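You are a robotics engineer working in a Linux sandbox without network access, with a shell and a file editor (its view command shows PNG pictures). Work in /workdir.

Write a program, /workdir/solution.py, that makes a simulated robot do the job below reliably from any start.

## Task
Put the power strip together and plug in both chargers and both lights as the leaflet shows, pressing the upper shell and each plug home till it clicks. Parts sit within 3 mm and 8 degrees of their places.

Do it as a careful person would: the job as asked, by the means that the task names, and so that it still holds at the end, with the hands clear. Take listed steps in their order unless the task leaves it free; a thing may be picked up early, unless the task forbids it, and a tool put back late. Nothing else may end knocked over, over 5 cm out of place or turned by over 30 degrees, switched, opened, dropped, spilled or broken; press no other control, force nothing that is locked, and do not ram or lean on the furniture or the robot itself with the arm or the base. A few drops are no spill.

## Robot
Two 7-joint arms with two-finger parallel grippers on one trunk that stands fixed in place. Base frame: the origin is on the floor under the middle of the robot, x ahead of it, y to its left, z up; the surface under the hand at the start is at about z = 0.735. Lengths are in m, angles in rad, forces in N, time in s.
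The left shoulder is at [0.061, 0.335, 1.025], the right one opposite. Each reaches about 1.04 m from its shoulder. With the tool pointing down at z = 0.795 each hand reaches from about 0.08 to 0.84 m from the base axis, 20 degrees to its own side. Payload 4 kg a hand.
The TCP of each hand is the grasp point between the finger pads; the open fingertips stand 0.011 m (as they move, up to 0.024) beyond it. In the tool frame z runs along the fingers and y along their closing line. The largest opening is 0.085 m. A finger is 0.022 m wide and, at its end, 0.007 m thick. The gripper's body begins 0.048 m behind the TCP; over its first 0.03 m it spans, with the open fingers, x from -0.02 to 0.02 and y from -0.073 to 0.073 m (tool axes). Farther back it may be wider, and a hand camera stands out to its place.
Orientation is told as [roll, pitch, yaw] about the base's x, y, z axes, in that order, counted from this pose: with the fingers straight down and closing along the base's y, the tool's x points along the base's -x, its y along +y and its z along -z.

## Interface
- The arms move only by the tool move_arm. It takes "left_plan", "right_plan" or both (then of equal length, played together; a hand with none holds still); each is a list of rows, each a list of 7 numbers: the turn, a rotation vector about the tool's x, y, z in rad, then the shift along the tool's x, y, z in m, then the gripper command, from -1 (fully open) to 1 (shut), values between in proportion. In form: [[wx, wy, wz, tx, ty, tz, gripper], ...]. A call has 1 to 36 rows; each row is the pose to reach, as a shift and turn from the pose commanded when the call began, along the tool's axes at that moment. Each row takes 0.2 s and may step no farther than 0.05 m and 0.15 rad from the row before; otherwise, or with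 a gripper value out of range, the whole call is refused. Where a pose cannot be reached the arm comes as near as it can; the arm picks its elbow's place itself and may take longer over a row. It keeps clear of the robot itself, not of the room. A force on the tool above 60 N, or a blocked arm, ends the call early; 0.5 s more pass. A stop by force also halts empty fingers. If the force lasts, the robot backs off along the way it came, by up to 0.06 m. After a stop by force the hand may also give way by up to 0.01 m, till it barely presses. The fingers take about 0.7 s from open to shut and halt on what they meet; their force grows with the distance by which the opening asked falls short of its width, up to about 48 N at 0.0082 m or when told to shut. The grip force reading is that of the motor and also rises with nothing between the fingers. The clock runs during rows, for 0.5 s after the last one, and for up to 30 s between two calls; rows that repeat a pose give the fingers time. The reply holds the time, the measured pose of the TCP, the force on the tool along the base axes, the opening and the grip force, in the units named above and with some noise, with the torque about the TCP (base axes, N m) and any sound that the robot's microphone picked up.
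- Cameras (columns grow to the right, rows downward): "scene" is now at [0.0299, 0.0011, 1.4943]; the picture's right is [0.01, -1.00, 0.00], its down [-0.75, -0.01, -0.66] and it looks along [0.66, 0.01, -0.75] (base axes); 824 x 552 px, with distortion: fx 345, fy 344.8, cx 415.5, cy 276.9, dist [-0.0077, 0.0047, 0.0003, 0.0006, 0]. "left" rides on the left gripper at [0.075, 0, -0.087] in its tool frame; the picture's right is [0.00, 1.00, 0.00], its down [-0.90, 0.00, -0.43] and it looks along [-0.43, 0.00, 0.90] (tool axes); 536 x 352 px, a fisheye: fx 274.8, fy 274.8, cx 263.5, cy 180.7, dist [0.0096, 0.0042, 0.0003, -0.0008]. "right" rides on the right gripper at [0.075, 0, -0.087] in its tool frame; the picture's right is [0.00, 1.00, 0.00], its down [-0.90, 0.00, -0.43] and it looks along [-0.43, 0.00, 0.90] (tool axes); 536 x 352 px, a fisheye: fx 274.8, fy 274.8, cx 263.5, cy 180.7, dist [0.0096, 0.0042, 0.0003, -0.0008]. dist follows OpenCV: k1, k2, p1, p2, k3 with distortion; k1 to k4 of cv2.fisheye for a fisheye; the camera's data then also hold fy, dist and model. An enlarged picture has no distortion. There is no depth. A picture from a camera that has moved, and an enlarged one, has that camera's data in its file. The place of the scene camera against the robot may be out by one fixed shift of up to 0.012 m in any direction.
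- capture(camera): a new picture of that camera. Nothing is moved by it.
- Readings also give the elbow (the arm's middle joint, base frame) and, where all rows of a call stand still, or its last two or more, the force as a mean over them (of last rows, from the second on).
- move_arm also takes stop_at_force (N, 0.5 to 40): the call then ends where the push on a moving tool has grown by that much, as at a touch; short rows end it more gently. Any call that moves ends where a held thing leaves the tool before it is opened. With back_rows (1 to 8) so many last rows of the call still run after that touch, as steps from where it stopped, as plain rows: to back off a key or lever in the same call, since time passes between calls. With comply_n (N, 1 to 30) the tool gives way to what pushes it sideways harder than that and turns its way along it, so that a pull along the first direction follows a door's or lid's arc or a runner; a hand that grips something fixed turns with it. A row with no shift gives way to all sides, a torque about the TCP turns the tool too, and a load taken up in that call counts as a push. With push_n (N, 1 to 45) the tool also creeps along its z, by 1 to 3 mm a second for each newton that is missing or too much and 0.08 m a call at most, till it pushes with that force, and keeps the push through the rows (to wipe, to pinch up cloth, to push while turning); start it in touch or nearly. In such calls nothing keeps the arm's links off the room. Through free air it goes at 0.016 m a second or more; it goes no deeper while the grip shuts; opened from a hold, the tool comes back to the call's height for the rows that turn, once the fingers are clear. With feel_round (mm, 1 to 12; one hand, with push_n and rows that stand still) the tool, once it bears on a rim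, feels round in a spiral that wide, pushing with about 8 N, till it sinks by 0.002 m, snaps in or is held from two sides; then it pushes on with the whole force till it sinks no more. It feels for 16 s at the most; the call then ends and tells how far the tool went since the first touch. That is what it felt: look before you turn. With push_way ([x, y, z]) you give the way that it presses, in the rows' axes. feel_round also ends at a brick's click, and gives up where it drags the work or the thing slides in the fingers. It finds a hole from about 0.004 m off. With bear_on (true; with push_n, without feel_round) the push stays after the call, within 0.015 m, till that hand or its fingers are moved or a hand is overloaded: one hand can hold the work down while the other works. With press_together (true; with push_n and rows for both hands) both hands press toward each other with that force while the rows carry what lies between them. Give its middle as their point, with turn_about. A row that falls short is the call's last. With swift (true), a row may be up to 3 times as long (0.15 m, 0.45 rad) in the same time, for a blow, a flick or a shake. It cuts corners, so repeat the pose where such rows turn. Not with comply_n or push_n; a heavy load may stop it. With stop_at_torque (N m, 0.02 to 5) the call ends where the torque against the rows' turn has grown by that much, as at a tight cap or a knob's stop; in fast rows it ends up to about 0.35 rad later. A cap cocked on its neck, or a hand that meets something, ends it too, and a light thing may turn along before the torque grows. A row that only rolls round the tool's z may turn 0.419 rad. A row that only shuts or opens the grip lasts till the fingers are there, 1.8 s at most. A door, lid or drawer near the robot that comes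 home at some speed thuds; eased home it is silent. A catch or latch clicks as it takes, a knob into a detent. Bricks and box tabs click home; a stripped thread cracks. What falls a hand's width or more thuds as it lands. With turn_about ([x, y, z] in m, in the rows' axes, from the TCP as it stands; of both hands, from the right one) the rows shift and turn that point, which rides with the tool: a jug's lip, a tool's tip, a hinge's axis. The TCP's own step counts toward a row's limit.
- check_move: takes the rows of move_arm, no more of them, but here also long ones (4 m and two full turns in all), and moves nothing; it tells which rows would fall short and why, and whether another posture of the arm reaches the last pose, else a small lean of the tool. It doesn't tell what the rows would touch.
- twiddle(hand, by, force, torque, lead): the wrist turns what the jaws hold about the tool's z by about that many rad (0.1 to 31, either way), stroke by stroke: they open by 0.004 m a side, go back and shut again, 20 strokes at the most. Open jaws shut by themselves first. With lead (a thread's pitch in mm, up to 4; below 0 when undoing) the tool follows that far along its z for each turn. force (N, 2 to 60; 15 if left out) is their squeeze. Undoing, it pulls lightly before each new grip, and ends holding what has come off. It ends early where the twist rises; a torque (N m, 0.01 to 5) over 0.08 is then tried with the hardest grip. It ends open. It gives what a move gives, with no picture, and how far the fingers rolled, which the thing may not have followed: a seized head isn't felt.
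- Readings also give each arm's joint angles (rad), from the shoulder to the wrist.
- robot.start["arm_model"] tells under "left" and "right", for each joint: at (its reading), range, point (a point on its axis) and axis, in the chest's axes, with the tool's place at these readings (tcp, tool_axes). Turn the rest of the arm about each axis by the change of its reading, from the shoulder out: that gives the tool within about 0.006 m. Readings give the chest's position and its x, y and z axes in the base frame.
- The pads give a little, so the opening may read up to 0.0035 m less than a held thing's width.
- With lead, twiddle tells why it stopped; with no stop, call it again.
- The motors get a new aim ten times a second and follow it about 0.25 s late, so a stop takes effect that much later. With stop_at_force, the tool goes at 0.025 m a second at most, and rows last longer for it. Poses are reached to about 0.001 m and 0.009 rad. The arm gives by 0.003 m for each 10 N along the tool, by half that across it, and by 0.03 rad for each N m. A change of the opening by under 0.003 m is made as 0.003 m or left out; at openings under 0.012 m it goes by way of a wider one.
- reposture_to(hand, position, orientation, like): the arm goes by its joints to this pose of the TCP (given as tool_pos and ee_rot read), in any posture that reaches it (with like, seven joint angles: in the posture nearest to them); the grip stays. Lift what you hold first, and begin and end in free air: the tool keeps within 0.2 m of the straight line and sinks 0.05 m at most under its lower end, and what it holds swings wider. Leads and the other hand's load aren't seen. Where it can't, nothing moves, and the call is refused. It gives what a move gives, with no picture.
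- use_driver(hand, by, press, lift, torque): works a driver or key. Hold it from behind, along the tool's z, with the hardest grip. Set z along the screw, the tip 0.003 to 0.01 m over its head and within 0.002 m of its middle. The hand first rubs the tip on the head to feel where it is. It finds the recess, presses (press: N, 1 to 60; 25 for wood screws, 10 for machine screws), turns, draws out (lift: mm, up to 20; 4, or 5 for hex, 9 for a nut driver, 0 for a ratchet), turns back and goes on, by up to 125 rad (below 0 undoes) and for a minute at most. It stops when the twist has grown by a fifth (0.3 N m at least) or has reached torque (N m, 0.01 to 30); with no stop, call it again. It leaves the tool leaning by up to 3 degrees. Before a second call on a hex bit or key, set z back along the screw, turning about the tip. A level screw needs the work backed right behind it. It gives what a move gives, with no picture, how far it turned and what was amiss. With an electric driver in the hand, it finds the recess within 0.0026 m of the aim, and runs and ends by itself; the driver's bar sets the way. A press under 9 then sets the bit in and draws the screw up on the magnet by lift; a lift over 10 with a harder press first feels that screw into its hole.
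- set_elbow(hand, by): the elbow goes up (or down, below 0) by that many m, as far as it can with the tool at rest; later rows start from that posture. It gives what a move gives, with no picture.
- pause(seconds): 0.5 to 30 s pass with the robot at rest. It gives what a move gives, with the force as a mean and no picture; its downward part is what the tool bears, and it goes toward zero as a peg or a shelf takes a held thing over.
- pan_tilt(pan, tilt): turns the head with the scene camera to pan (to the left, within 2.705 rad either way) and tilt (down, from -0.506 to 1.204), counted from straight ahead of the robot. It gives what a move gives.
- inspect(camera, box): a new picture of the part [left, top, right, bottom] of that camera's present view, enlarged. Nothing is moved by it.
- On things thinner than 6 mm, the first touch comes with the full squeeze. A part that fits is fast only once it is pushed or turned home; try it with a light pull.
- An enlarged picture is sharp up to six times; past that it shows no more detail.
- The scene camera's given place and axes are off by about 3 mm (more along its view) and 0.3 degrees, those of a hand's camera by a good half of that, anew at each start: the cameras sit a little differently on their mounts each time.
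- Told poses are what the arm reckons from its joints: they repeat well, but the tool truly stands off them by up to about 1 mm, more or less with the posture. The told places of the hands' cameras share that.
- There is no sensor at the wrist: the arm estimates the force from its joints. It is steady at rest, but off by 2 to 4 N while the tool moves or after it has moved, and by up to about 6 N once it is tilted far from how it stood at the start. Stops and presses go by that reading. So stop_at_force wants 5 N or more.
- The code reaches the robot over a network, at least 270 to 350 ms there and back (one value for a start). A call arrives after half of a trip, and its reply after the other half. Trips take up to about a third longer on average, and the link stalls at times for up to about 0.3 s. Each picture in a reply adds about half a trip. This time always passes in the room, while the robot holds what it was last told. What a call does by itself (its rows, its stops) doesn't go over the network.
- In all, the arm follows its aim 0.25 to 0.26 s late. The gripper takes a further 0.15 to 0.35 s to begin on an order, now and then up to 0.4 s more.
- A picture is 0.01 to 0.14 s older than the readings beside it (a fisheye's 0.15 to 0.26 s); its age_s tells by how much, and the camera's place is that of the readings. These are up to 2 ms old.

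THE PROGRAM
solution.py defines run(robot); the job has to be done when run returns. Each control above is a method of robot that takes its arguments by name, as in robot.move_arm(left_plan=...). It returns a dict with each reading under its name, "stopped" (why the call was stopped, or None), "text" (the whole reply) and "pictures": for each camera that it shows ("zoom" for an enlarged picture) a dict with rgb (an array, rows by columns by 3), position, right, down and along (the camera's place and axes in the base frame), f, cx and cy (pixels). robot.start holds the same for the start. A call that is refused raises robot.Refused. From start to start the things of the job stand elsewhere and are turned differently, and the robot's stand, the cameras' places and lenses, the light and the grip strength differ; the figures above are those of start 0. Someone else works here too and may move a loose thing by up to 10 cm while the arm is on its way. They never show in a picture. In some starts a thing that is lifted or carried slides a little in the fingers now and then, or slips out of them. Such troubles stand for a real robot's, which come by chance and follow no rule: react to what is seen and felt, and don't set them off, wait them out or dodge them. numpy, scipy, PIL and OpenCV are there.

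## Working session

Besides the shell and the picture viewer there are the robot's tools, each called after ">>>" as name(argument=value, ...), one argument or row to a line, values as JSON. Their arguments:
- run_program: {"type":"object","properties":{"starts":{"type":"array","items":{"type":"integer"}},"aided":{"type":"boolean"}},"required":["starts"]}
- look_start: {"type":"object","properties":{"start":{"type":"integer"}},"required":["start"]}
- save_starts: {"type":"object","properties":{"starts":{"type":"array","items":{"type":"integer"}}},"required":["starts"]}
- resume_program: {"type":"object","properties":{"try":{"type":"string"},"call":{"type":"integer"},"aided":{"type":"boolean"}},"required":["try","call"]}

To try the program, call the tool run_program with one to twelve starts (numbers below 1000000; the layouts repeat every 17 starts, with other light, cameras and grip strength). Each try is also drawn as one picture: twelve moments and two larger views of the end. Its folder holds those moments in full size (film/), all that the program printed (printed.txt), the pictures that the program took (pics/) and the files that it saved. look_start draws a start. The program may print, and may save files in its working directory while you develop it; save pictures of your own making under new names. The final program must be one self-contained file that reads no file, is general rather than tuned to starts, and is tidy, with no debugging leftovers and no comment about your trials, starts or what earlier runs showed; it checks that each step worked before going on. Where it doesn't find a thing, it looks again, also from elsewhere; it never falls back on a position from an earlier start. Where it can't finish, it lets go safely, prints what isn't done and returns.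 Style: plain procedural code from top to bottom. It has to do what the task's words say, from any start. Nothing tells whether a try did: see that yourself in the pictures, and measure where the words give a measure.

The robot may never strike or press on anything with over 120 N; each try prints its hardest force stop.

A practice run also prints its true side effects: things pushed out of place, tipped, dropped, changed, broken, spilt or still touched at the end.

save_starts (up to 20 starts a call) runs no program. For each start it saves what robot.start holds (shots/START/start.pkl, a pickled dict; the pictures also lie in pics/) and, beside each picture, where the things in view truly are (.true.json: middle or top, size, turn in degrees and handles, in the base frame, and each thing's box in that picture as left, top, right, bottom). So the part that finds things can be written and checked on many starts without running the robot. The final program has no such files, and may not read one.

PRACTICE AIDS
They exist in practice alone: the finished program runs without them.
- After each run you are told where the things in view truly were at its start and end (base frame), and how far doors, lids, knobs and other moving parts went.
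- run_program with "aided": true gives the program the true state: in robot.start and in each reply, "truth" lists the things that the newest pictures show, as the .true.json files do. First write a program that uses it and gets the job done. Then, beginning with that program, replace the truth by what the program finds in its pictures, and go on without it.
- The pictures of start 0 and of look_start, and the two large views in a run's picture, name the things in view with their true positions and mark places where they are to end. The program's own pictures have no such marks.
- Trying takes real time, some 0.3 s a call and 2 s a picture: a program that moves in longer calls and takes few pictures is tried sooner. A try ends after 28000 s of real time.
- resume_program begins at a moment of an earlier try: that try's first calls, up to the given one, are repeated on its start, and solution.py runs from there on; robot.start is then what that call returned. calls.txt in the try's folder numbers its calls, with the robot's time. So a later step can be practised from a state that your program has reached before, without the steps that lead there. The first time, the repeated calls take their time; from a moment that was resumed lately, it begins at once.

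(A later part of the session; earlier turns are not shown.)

```bash
cd /workdir && ls src dev && wc -l src/*.py
```

```text
dev:
debug.py
dims.py
dv.py
inject.py
lg.sh
mont.py
ov.py
pic.py
replay.py
sub.py
t_armerr.py
t_bar.py
t_bar2.py
t_cal.py
t_cal2.py
t_find.py
t_flip.py
t_load.py
t_moves.py
t_pass.py
t_plan.py
t_reg.py
t_rel.py
t_rel2.py
t_seat.py
t_state.py
x_bardrop.py
x_feel.py
x_press.py
xlib.py

src:
a_geom.py
b_models.py
c_fit.py
d_arm.py
e_find.py
f_plan.py
g_travel.py
h_look.py
i_steps.py
  131 src/a_geom.py
  153 src/b_models.py
  220 src/c_fit.py
  149 src/d_arm.py
  303 src/e_find.py
  297 src/f_plan.py
   95 src/g_travel.py
  285 src/h_look.py
  317 src/i_steps.py
 1950 total
```

```bash
cd /workdir && cat src/a_geom.py src/b_models.py
```

```text
import contextlib
import functools
import itertools
import re

import cv2
import numpy as np
from scipy.spatial import KDTree
from scipy.spatial.transform import Rotation

# ---------------------------------------------------------------------------
# Rigid frames. All lengths in this file are millimetres, all angles radians.
# ---------------------------------------------------------------------------

EX, EY, EZ = np.eye(3)
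QUARTER = np.pi / 2


def frame(shift=(0, 0, 0), turn=(0, 0, 0)):
    pose = np.eye(4)
    pose[:3, :3] = cv2.Rodrigues(np.array(turn, float))[0]
    pose[:3, 3] = shift
    return pose


def axes_frame(origin, x, y, z):
    pose = np.eye(4)
    pose[:3] = np.array([x, y, z, origin], float).T
    return pose


def inv(pose):
    return axes_frame(-pose[:3, :3].T @ pose[:3, 3], *pose[:3, :3])


def apply(pose, points):
    return np.asarray(points, float) @ pose[:3, :3].T + pose[:3, 3]


def turn_of(pose):
    return Rotation.from_matrix(pose[:3, :3]).as_rotvec()


def moved(pose, shift=(0, 0, 0), turn=(0, 0, 0), about=None):
    """The pose turned about a point (its own origin by default) and shifted, in outer axes."""
    about = pose[:3, 3] if about is None else np.asarray(about, float)
    return frame(about + shift, turn) @ frame(-about) @ pose


def raised(pose, height):
    return moved(pose, (0, 0, height))


def unit(vector):
    return vector / (np.linalg.norm(vector, axis=-1, keepdims=True) + 1e-12)


def wrap(angle):
    return (angle + np.pi) % (2 * np.pi) - np.pi


# ---------------------------------------------------------------------------
# Shapes: solids (boxes and cylinders, sharp or rounded) and lines drawn on them.
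# ---------------------------------------------------------------------------

SIGNS = np.array(list(itertools.product((-1, 1), repeat=3)), float)
CREASE, BORDER, HOLE = range(3)


def block(x, y, z, colour=None, radius=0.0, round_section=False):
    """A solid; x and y are a width about zero or a span, z is a span. Without a colour it isn't looked for."""
    spans = np.array([(-s / 2, s / 2) if np.isscalar(s) else sorted(s) for s in (x, y, z)], float)
    middle, half = spans.mean(1), (spans[:, 1] - spans[:, 0]) / 2
    if round_section:
        around, up = np.meshgrid(np.linspace(0, 2 * np.pi, 40, endpoint=False), np.linspace(0, QUARTER, 7))
        out = half[0] - radius + radius * np.cos(up)
        cap = np.stack([out * np.cos(around), out * np.sin(around), half[2] - radius + radius * np.sin(up)], -1)
        skin = np.vstack([cap.reshape(-1, 3), cap.reshape(-1, 3) * (1, 1, -1)])
    elif radius:
        around, up = np.meshgrid(np.linspace(0, QUARTER, 6), np.linspace(0, QUARTER, 6))
        ball = np.stack([np.cos(up) * np.cos(around), np.cos(up) * np.sin(around), np.sin(up)], -1).reshape(-1, 3)
        skin = (SIGNS[:, None] * (half - radius + radius * ball)).reshape(-1, 3)
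    else:
        skin = SIGNS * half
    return dict(middle=middle, half=half, radius=radius, round=round_section, colour=colour, skin=skin + middle)


def rectangle(x, y, z, length, width):
    return np.array([(x + i * length / 2, y + j * width / 2, z) for i, j in ((-1, -1), (1, -1), (1, 1), (-1, 1))])


def circle(x, y, z, radius):
    return np.array([(x + radius * np.cos(a), y + radius * np.sin(a), z) for a in np.arange(20) * np.pi / 10])


def shape(solids, holes=(), even=True):
    """Holes are closed lines on top, each with the colour around it. An even shape looks the same end for end."""
    skin = np.vstack([solid["skin"] for solid in solids])
    return dict(solids=solids, holes=holes, even=even, skin=skin, middle=(skin.min(0) + skin.max(0)) / 2)


def distance_to(body, pose, points):
    """Signed distance of points from a shape that stands at a pose."""
    local = apply(inv(pose), points)
    least = np.full(local.shape[:-1], np.inf)
    for solid in body["solids"]:
        over = np.abs(local - solid["middle"])
        half = solid["half"]
        if solid["round"]:
            over, half = np.stack([np.hypot(over[..., 0], over[..., 1]), over[..., 2]], -1), half[1:]
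        over = over - half + solid["radius"]
        gap = np.linalg.norm(np.maximum(over, 0), axis=-1) + np.minimum(over.max(-1), 0) - solid["radius"]
        least = np.minimum(least, gap)
    return least


def hidden_by(body, pose, eye, points, owner=None, grow=-0.25):
    """Which points the shape hides from the eye; a point is never hidden by the solid that owns it."""
    back = inv(pose)
    eye = apply(back, eye)
    ray = apply(back, points) - eye
    ray[np.abs(ray) < 1e-9] = 1e-9
    hidden = np.zeros(len(points), bool)
    for index, solid in enumerate(body["solids"]):
        half = solid["half"] + grow - 0.1 * solid["radius"]
        a, b = (solid["middle"] - half - eye) / ray, (solid["middle"] + half - eye) / ray
        enter, leave = np.minimum(a, b).max(1), np.maximum(a, b).min(1)
        hit = (enter < leave) & (enter < 1) & (leave > 0)
        hidden |= hit if owner is None else hit & (owner != index)
    return hidden


# ---------------------------------------------------------------------------
# The kit. In a part's own frame x runs along the strip, y across it and z up from its foot.
# The strip's frame lies on the board under the lower shell's middle, with x away from "MAINS IN".
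# ---------------------------------------------------------------------------

TABLE_HEIGHT = 735.0
BOARD_THICKNESS = 9.0
SHELL_FLOOR = 4.0
STRIP_TOP = 33.6
SOCKETS = (-36.0, 12.0, 60.0)
WINDOWS = [(-104, 11.2, 15.2), (-77, 16.8, 31.1), *[(x, 35.2, 35.2) for x in SOCKETS], (108, 23.0, 31.2)]
CLIPS = [(x + step, 0, 11) for x in (-48, 0, 48) for step in (-2, 0, 2)]
PINS = [block(3.6, (y - 1.8, y + 1.8), (-15, 2), "steel", 1.79, True) for y in (-9.5, 9.5)]

JIG = shape(
    [block((i * 70.2, i * 109.8), (j * 27.7, j * 38.7), (3.89, 3.9), "wood") for i in (-1, 1) for j in (-1, 1)]
    + [block((i * 135.6, i * 146.6), 39.6, (3.89, 3.9), "wood") for i in (-1, 1)]
    + [block((x - 16, x + 16), (118, 162), (0, 16.8), "wood") for x in (200, 260, 320)]
    + [block((123, 147), (124, 156), (0, 13.8), "wood")]
    + [block((x - 7.5, x + 7.5), (y + j * 2, y + j * 7), (0, 5))
       for x in (-70, 40) for y in (105, 165) for j in (-1, 1)]
    + [block(265, 49, (0, 12)), block(270, 54, (0, 3))])
TABLE_TOP = shape([block(1100, (-120, 260), (-100, 100))])
BOARD = shape([block(740, (-90, 210), (-BOARD_THICKNESS, 0))])
LEAFLET = shape([block(421, (0, 299), (-3, 0), "grey"), block(421, (10, 299), (-20, -3))])
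LEAFLET_PLACE = frame((0, 241, -8), (np.pi / 3, 0, 0))


def charger(colour):
    return shape([block(24, 36, (0, 40), colour, 4.0), *PINS], [(rectangle(0, 0, 40, 5, 11.5), colour)])


def grip_face(axis, width, first, second, least_area=45, yaw=0.0, worth=0.0):
    """Two faces that the jaws can take: the axis between them and their spans along the other axes."""
    spans = [(-s / 2, s / 2) if np.isscalar(s) else s for s in (first, second)]
    spans.insert(axis % 3, (-width / 2, width / 2) if np.isscalar(width) else width)
    low, high = np.array(spans, float).T
    return dict(axis=axis, low=low, high=high, least_area=least_area, axes=frame(turn=(0, 0, yaw)), worth=worth)


def module_faces(length):
    return [grip_face(1, 40, length, (2, 25.5)), grip_face(0, length, 40, (2, 25.5))]


def pin_face(height):
    """A plug's top and the tips of its pins; the pad has to cover both pins."""
    return grip_face(2, (-15, height), 7, 20, least_area=133, worth=-1.0)


CHARGER_FACES = [grip_face(1, 36, 17, (3.5, 36.5)), grip_face(0, 24, 29, (3.5, 36.5)), grip_face(2, (0, 40), 17, 29),
                 pin_face(40)]

# For each kind of part: its shape, the colour that gives it away, the faces to grip, the depth of its seat and
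# whether it is reversible (may go in turned by half a turn). Where they apply: the height over its place below
# which it is pressed hard till it clicks, the drop from which it is let into its slot, how far it slides in the
# fingers, how far aside it is held while the seat is looked at, and the opening with which fingertips press on it.
KINDS = {
    "contact bar": dict(
        body=shape([block(147, 2.85, (0.5, 13.5), "brass")]), colour="brass", depth=10, drop=4.5, reversible=False,
        slides=(6, 0.5, 0.5, 1, 0.5, 1), faces=[grip_face(1, 3, 147, (0, 13.5))]
        + [grip_face(2, (0, 13.5), span, 3, least_area=25) for span in ((-73, -48), (48, 73))]),
    "overload breaker": dict(
        body=shape([block(14, 40, (1.3, 25.5), "yellow"), block(10, 14, (25.5, 28), "grey"),
                    block(5, 5, (28, 32.8), "yellow", 0.6, True)]),
        colour="yellow", depth=10, reversible=False, faces=module_faces(14)),
    "rocker module": dict(
        body=shape([block(22, 40, (1.3, 25.5), "grey"), block(16, 30, (25.5, 29.5)),
                    block(12, 24, (30, 30.01), "red"), block(10, 16, (30, 33.5))]),
        colour="red", depth=10, reversible=False, faces=module_faces(22)),
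    "charging module": dict(
        body=shape([block(30, 40, (1.3, 25.5), "teal"), block(21, 29, (25.5, 29.6), "teal")],
                   [(rectangle(0, 0, 29.4, 5, 12.8), "teal")]),
        colour="teal", depth=10, reversible=False, faces=module_faces(30)),
    "socket insert": dict(
        body=shape([block(40, 40, (15.7, 25.5), "grey"), block(40, (14.4, 20), (1.3, 15.7), "grey"),
                    block(40, (-20, -14.4), (1.3, 15.7), "grey"), block(33.4, 33.4, (25.5, 29.6), "grey")],
                   [(circle(0, y, 29.4, 2.7), "grey") for y in (-9.5, 9.5)]),
        colour="grey", depth=14, reversible=True,
        faces=[grip_face(1, 40, 40, (2, 25.5)), grip_face(0, 40, 40, (15.7, 25.5)), grip_face(2, (0, 29.6), 33, 33)]),
    "upper shell": dict(
        body=shape([block(270, 54, (0, 29.5), "grey")],
                   [(rectangle(x, 0, 29.5, length, width), "grey") for x, length, width in WINDOWS], even=False),
        colour="grey", depth=34, clicks=3.8, aside=-50, press_opening=39, reversible=False,
        faces=[grip_face(1, 54, 270, (0, 29.5))]),
    "green charger": dict(
        body=charger("green"), colour="green", depth=15, clicks=12.5, reversible=True, faces=CHARGER_FACES),
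    "pink charger": dict(
        body=charger("pink"), colour="pink", depth=15, clicks=12.5, reversible=True, faces=CHARGER_FACES),
    "night light": dict(
        body=shape([block(30, 36, (0, 18), "grey", 4.0), block(28, 28, (10, 44), "orange", 8.0, True), *PINS]),
        colour="orange", depth=15, clicks=12.5, reversible=True,
        faces=[grip_face(1, 36, 23, (3.5, 14.5)), grip_face(0, 30, 29, (3.5, 14.5)), pin_face(44)]
        + [grip_face(0, 28, 7, (19, 36), 90, np.radians(yaw), -1.5) for yaw in (-70, -18, 18, 70)]),
    "stick lamp": dict(
        body=shape([block(12, 20, (0, 16), "purple", 2.0), block(10, 18, (13, 50), "grey", 3.0),
                    block(4.4, 12, (-11, 0))]),
        colour="purple", depth=11, clicks=9, reversible=False,
        faces=[grip_face(0, 10, 13, (24, 47.5)), grip_face(1, 18, 5, (24, 47.5)), grip_face(1, 20, 9, (1.5, 14.5))]),
}

# The leaflet's steps, in order: each part and where its foot sits in the strip's frame.
STEPS = [("contact bar", (11.5, 9.5, SHELL_FLOOR)), ("contact bar", (11.5, -9.5, SHELL_FLOOR)),
         ("overload breaker", (-104, 0, SHELL_FLOOR)), ("rocker module", (-77, 0, SHELL_FLOOR)),
         ("charging module", (108, 0, SHELL_FLOOR)), *[("socket insert", (x, 0, SHELL_FLOOR)) for x in SOCKETS],
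         ("upper shell", (0, 0, SHELL_FLOOR)),
         *[(kind, (x, 0, STRIP_TOP)) for kind, x in zip(("green charger", "pink charger", "night light"), SOCKETS)],
         ("stick lamp", (108, 0, STRIP_TOP))]


# ---------------------------------------------------------------------------
# The hand, in the tool's frame.
# ---------------------------------------------------------------------------

def fingertip(opening):
    """How far the fingertips stand beyond the tool's point."""
    return 57.15 * np.sqrt(1 - (opening / 114.3 - 0.087) ** 2) - 32.3


def finger_solids(opening, spread=0.0):
    """Pads and links, with the room that they sweep when each opens by so much more."""
    tip, inner = fingertip(opening), opening / 2
    return [block(width, (side * (inner + near), side * (inner + far + spread)), (tip - high, tip - low))
            for width, near, far, low, high in ((22, 0, 7.2, 0, 38), (20, 5, 15, 17, 32), (28, 0, 24, 30, 44),
                                                (40, -2, 33, 40, 66)) for side in (-1, 1)]


HAND_BODY = [block(40, 146, (-100, -52)), block(90, 90, (-310, -78), None, 15.0, True),
             block((58, 106), 32, (-124, -78)), block((40, 88), 96, (-168, -122)), block((-64, -35), 56, (-130, -80))]


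def surface_points(solids, spacings):
    clouds = []
    for solid, spacing in zip(solids, spacings):
        steps = [np.linspace(-1, 1, int(np.ceil(2 * half / spacing)) + 1) for half in solid["half"]]
        grid = np.stack(np.meshgrid(*steps), -1).reshape(-1, 3)
        grid = grid[np.abs(grid).max(1) > 0.999]
        if solid["round"]:
            grid[:, :2] /= np.maximum(np.linalg.norm(grid[:, :2], axis=1), 1)[:, None]
        clouds.append(solid["middle"] + grid * solid["half"])
    return np.vstack(clouds)


HAND_BODY_POINTS = surface_points(HAND_BODY, (20, 30, 16, 24, 16))


def hand_cover(opening):
    """What of the hand can hide things from its own camera."""
    tip, inner = fingertip(opening) - 4, opening / 2
    parts = ((21, inner + 1.2, inner + 7.5, tip - 36, tip), (20, inner + 5, inner + 15, tip - 30, tip - 14),
             (26, inner + 1.5, inner + 22, tip - 42, tip - 27), (34, inner / 2 + 7, inner + 33, -52, tip - 42))
    return shape([block(width, (side * near, side * far), (low, high))
                  for width, near, far, low, high in parts for side in (-1, 1)] + [block(34, 146, (-100, -54))])
```

```bash
cd /workdir && cat src/i_steps.py
```

```text
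# ---------------------------------------------------------------------------
# Taking a part and putting it in.
# ---------------------------------------------------------------------------

SQUEEZE = 9.0
SEAT_SLACK = 3.5
GIVE = 0.4
PUSH_STEP = 13.0
GENTLE_PUSH = 12.0
FIRM_PUSH = 29.0
HARDEST_PUSH = 52.0


def first_feasible(world, thing, plans):
    """The first of the plans that hasn't failed twice and that the robot says it can reach."""
    for plan in [plan for plan in plans if untried(thing, plan)][:10]:
        start, end = thing["pose"] @ plan["grasp"], plan["target"] @ plan["grasp"]
        park(world, OTHER[plan["hand"]])
        if in_reach(world, plan["hand"], [raised(start, LOOK_RISE), start, raised(end, 60), end]):
            return plan
    return None


def choose_plan(world, thing, aside):
    """A plan to put a thing in, to pass it on or to move it to a better place first; with aside, only to move it."""
    kind, maps = KINDS[thing["kind"]], graded_maps(world, thing)
    picks = picks_for(world, thing["kind"], thing["pose"], maps)
    plan = None if aside else first_feasible(world, thing, seating_plans(world, thing, picks, maps))
    if plan is None and not aside and np.ptp(kind["body"]["skin"][:, 0]) > 100:
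        plan = first_feasible(world, thing, passing_plans(world, thing, picks, maps))
    if plan is None or (plan["worth"] < -3.5 and thing["stagings"] < 2 and kind["reversible"]):
        return first_feasible(world, thing, staging_plans(world, thing, picks, maps)) or plan
    return plan


def untried(thing, plan):
    misses = [off_by(thing["pose"] @ plan["grasp"], earlier) for earlier in thing["grips"]]
    return sum(gap < 5 and twist < 0.25 for gap, twist in misses) < 2


def approach(world, thing, aside=False):
    """Brings a hand over a thing, with a plan that still suits what the hand's camera shows there."""
    for _ in range(5):
        plan, planned = choose_plan(world, thing, aside), thing["pose"]
        if plan is None:
            return None
        travel(world, plan["hand"], raised(planned @ plan["grasp"], LOOK_RISE), plan["opening"])
        look_closely(world, plan["hand"], thing)
        grip = thing["pose"] @ plan["grasp"]
        clear = clearance_grades(graded_maps(world, thing), grip[:3, :3], grip[None, :3, 3], plan["width"],
                                 (plan["opening"] - plan["width"]) / 2)[0]
        if clear and alike(body_of(thing), planned, thing["pose"], 8, 0.15):
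            return plan
    raise Trouble(f"the {thing['kind']} keeps showing in a different place")


def close_on(world, thing, plan):
    """Shuts the fingers on a thing that lies between them, and notes how they hold it."""
    hand, arm = plan["hand"], world[plan["hand"]]
    follow(world, hand, [arm["aim"]], max(0.0, plan["width"] - SQUEEZE), touching=True)
    if not -min(3.6, plan["width"] / 2) < arm["width"] - plan["width"] < 2:
        follow(world, hand, [arm["aim"]], plan["opening"], touching=True)
        thing.update(views=[], fallen=True)
        raise Trouble(f"the fingers didn't close squarely on the {thing['kind']}")
    grasp = inv(thing["pose"]) @ arm["pose"]
    grasp[:3, 3] += grasp[:3, 1] * ((plan["grasp"] - grasp)[:3, 3] @ grasp[:3, 1])
    arm.update(load=thing, grasp=grasp, held_width=arm["width"], origin=thing["pose"])
    thing.update(clicks=world["clicks"], views=[], presses=0)


def grip(world, thing, plan):
    """Takes hold of a thing from above. For one that lies low, the fingertips first feel for what it lies on."""
    hand, pose = plan["hand"], thing["pose"] @ plan["grasp"]
    thing["grips"].append(pose)
    go(world, hand, raised(pose, 0.7 * LOOK_RISE), step=15.0)
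    short = lower(world, hand, pose)
    if short > 2.5:
        thing.update(views=[], flat=False)
        raise Trouble(f"the fingers met something on the way to the {thing['kind']}")
    if "onward" in plan:
        lower(world, hand, raised(pose, -4), step=1.0)
        move(world, hand, raised(pose, height_over(world, hand, pose)), touching=True)
    close_on(world, thing, plan)
    for other in neighbours(world, thing, 5):
        other["views"] = []


def pass_on(world, plan):
    """Gives the held thing to the other hand."""
    hand, onward = plan["hand"], plan["onward"]
    arm, thing, taker = world[hand], world[hand]["load"], onward["hand"]
    travel(world, hand, plan["target"] @ arm["grasp"])
    held, back = arm["pose"] @ inv(arm["grasp"]), frame((0, 0, -LOOK_RISE))
    go(world, taker, held @ onward["grasp"] @ back, opening=onward["opening"], settle=2)
    view = enlarge(world, taker, apply(held, body_of(thing)["skin"]), 18)
    thing["pose"], score, _ = fit_pose(body_of(thing), held, [view], (3, 3, 0.5, 2, 0.5, 10),
                                       [(hand_cover(arm["width"]), arm["pose"])], (12, 5, 2, 1, 0.6), held)
    if score < 0.2:
        raise Trouble(f"the {thing['kind']} isn't seen in the fingers")
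    go(world, taker, thing["pose"] @ onward["grasp"] @ back, step=15.0)
    go(world, taker, thing["pose"] @ onward["grasp"], step=5.0, stop_at_force=TOUCH)
    close_on(world, thing, onward)
    world[taker]["origin"], arm["load"] = raised(onward["target"], 10), None
    follow(world, hand, [arm["aim"]], plan["opening"], touching=True)
    go(world, hand, arm["aim"] @ back, step=12.0)


def let_go(world, hand):
    arm = world[hand]
    arm["load"]["pose"] = arm["load"]["last"] = arm["pose"] @ inv(arm["grasp"])
    arm["load"] = None
    follow(world, hand, [arm["aim"]], arm["width"] + 1 + 2 * release_spread(arm["width"]), touching=True)
    go(world, hand, raised(arm["aim"], LOOK_RISE + max(0.0, arm["pose"][2, 3] - arm["aim"][2, 3])), step=12.0, settle=1)


def clicked(world, thing):
    """Whether a click has been heard since the thing was last gripped."""
    return world["clicks"] > thing.get("clicks", np.inf)


def press_home(world, hand, thing, home, resting_force, most=HARDEST_PUSH):
    """Pushes straight down, harder and harder, till the thing clicks; but gently while it is high over its place."""
    arm, start = world[hand], world[hand]["aim"]
    if clicked(world, thing) or "clicks" not in KINDS[thing["kind"]]:
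        return
    for _ in range(12):
        force, gap = arm["force"] - resting_force, height_over(world, hand, home)
        wanting = (most if gap < KINDS[thing["kind"]]["clicks"] else GENTLE_PUSH) - force[2]
        if clicked(world, thing) or wanting < 3 or gap < -4:
            break
        step = GIVE * (force * (0.6, 0.6, 0) - min(PUSH_STEP, wanting) * EZ)
        if move(world, hand, moved(arm["aim"], step), step=1.5, settle=1, touching=True):
            break
    move(world, hand, raised(start, height_over(world, hand, start)), step=4.0, touching=True)


def feel_for_seat(world, hand):
    """Lets the tool feel round, with a light push straight down, till what it holds sinks into its seat."""
    arm = world[hand]
    follow(world, hand, [arm["aim"]] * 2, touching=True, feel_round=5, push_n=GENTLE_PUSH,
           push_way=(-arm["aim"][2, :3]).tolist())
    arm["aim"] = arm["pose"]


def press_on_top(world, thing, goal):
    """Presses a thing that stands in its seat home with the fingertips."""
    kind = KINDS[thing["kind"]]
    opening = kind.get("press_opening", 0.0)
    point = apply(goal, (0, 0, kind["body"]["skin"][:, 2].max() + fingertip(opening)))
    hand, home = easiest(world, [tool_pose(point, turn_of(world["strip"])[2] + turn) for turn in (0, np.pi)])
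    travel(world, hand, raised(home, 30), opening)
    home, resting_force = arm_error(world, hand) @ home, world[hand]["force"]
    thing.update(clicks=world["clicks"], views=[], presses=thing["presses"] + 1)
    go_over(world, hand, home)
    lower(world, hand, raised(home, -3), step=3.5)
    press_home(world, hand, thing, raised(home, 1), resting_force)
    go(world, hand, raised(home, LOOK_RISE), step=12.0)
    if not clicked(world, thing):
        raise Trouble(f"the {thing['kind']} doesn't click")


def set_down(world, hand, target):
    """Lowers the held thing straight down till it rests, at about the target's height, and lets go."""
    arm = world[hand]
    lower(world, hand, raised(arm["aim"], (target @ arm["grasp"] - arm["aim"])[2, 3] - 10), step=3.0)
    let_go(world, hand)


def stage(world, hand, target):
    """Moves the held thing to a free place."""
    arm, thing = world[hand], world[hand]["load"]
    travel(world, hand, raised(target @ arm["grasp"], 20))
    look_at_load(world, hand)
    go_over(world, hand, target @ arm["grasp"])
    set_down(world, hand, target)
    thing.update(flat=True, fallen=False, stagings=thing["stagings"] + 1)


def set_in(world, hand, goal):
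    """Puts the held thing into its seat and presses it home if it is to click."""
    arm, thing = world[hand], world[hand]["load"]
    kind = KINDS[thing["kind"]]
    drop, aside = kind.get("drop", 0.0), kind.get("aside", 0.0) * world["strip"][:3, 1]
    entered = kind.get("clicks", drop + SEAT_SLACK)
    for _ in range(3):
        travel(world, hand, moved(goal @ arm["grasp"], aside + (kind["depth"] + 20) * EZ))
        look_at_load(world, hand)
        seen_goal = arm_error(world, hand) @ goal
        home = seen_goal @ arm["grasp"]
        go_over(world, hand, home)
        resting_force = arm["force"]
        if lower(world, hand, raised(home, kind["depth"] + 4)) > 2:
            continue
        lower(world, hand, raised(home, drop or -3), step=2.0)
        press_home(world, hand, thing, home, resting_force, FIRM_PUSH)
        if not clicked(world, thing) and height_over(world, hand, home) > min(entered, 0.6 * kind["depth"]):
            feel_for_seat(world, hand)
        press_home(world, hand, thing, home, resting_force)
        if height_over(world, hand, home) < entered:
            let_go(world, hand)
            if clicked(world, thing) if "clicks" in kind else seated(world, hand, thing, seen_goal):
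                return
            thing.update(flat=False, fallen=True)
            raise Trouble(f"the {thing['kind']} isn't home")
    raise Trouble(f"the {thing['kind']} doesn't go into its seat")


def push_clear(world, thing):
    """Pushes a thing with the shut fingertips to where it can be gripped."""
    hand, start, shift = pushing_plan(world, thing)
    travel(world, hand, raised(start, 30), 0.0)
    thing.update(pose=moved(thing["pose"], shift), fallen=True, views=[], grips=[])
    if lower(world, hand, start, step=3.0) < 2:
        move(world, hand, moved(start, shift + 4 * unit(shift)), step=4.0, touching=True, stop_at_force=TOUCH)
    go(world, hand, moved(world[hand]["aim"], LOOK_RISE * EZ - 10 * unit(shift)), step=12.0)


def clear_away(world, thing):
    """Makes room for the fingers around a thing, by moving a neighbour or else the thing itself."""
    for other in neighbours(world, thing, 30):
        make_sure_of(world, other)
        plan = other["kind"] != "contact bar" and approach(world, other, aside=True)
        if plan:
            grip(world, other, plan)
            return stage(world, plan["hand"], plan["target"])
    push_clear(world, thing)


def seat_under(world, thing):
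    """The goal at which a thing already stands, if there is one; it may be yet to press home."""
    for goal in goals_of(world, thing):
        shift = (thing["pose"] - goal)[:3, 3]
        if (np.hypot(*shift[:2]) < 2.5 and -4 < shift[2] < KINDS[thing["kind"]].get("clicks", SEAT_SLACK)
                and off_by(thing["pose"], goal)[1] < 0.1):
            return goal
    return None


def advance(world, thing):
    """Takes the next step with a thing: frees it, moves it nearer or puts it in. Returns its goal once it is in."""
    if thing["pose"] is None:
        find_again(world, thing)
    make_sure_of(world, thing)
    goal = seat_under(world, thing)
    if goal is not None and thing["presses"] < 2:
        if "clicks" in KINDS[thing["kind"]] and not clicked(world, thing):
            press_on_top(world, thing, goal)
        return goal
    plan = approach(world, thing)
    if plan is None:
        clear_away(world, thing)
        return None
    grip(world, thing, plan)
    if "onward" in plan:
        pass_on(world, plan)
        plan = plan["onward"]
    if not plan["seated"]:
        stage(world, plan["hand"], plan["target"])
        return None
    set_in(world, plan["hand"], plan["target"])
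    return plan["target"]


def clear_hands(world):
    """Puts back what is still held, or puts it down where the hand is, and parks both arms."""
    for hand in HANDS:
        arm = world[hand]
        if arm["load"] and arm["width"] < arm["held_width"] - min(4, arm["held_width"] / 2):
            lose_load(arm)
        if arm["load"]:
            with contextlib.suppress(Trouble):
                travel(world, hand, raised(arm["origin"] @ arm["grasp"], 20))
        if arm["load"]:
            arm["load"]["flat"] = False
            set_down(world, hand, arm["origin"])
    for hand in HANDS:
        try:
            park(world, hand)
        except Trouble:
            unwind(world, hand)


# ---------------------------------------------------------------------------
# The job.
# ---------------------------------------------------------------------------

MOST_TRIES = 12
CHECKED_AFTER = ("charging module", "socket insert", "stick lamp")


def run(robot):
    world, troubled = new_world(robot), False
    while left_to_do(world) and left_to_do(world)[0]["tries"] < MOST_TRIES:
        thing = left_to_do(world)[0]
        thing["tries"] += 1
        try:
            if troubled:
                clear_hands(world)
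            troubled = False
            if not world["ready"]:
                get_bearings(world)
            goal = advance(world, thing)
            if goal is not None:
                thing.update(pose=goal, last=goal, done=True, fallen=False)
                if thing["kind"] in CHECKED_AFTER and all(rest["kind"] != thing["kind"] for rest in left_to_do(world)):
                    survey(world, scene_views(world))
        except (Trouble, robot.Refused) as trouble:
            print("Trouble:", trouble)
            troubled = True
    try:
        clear_hands(world)
    except (Trouble, robot.Refused) as trouble:
        print("The hands aren't clear:", trouble)
    undone = ", ".join(thing["kind"] for thing in left_to_do(world))
    print(f"Not done: {undone}." if undone else "The power strip is together and all four plugs have clicked home.")
```

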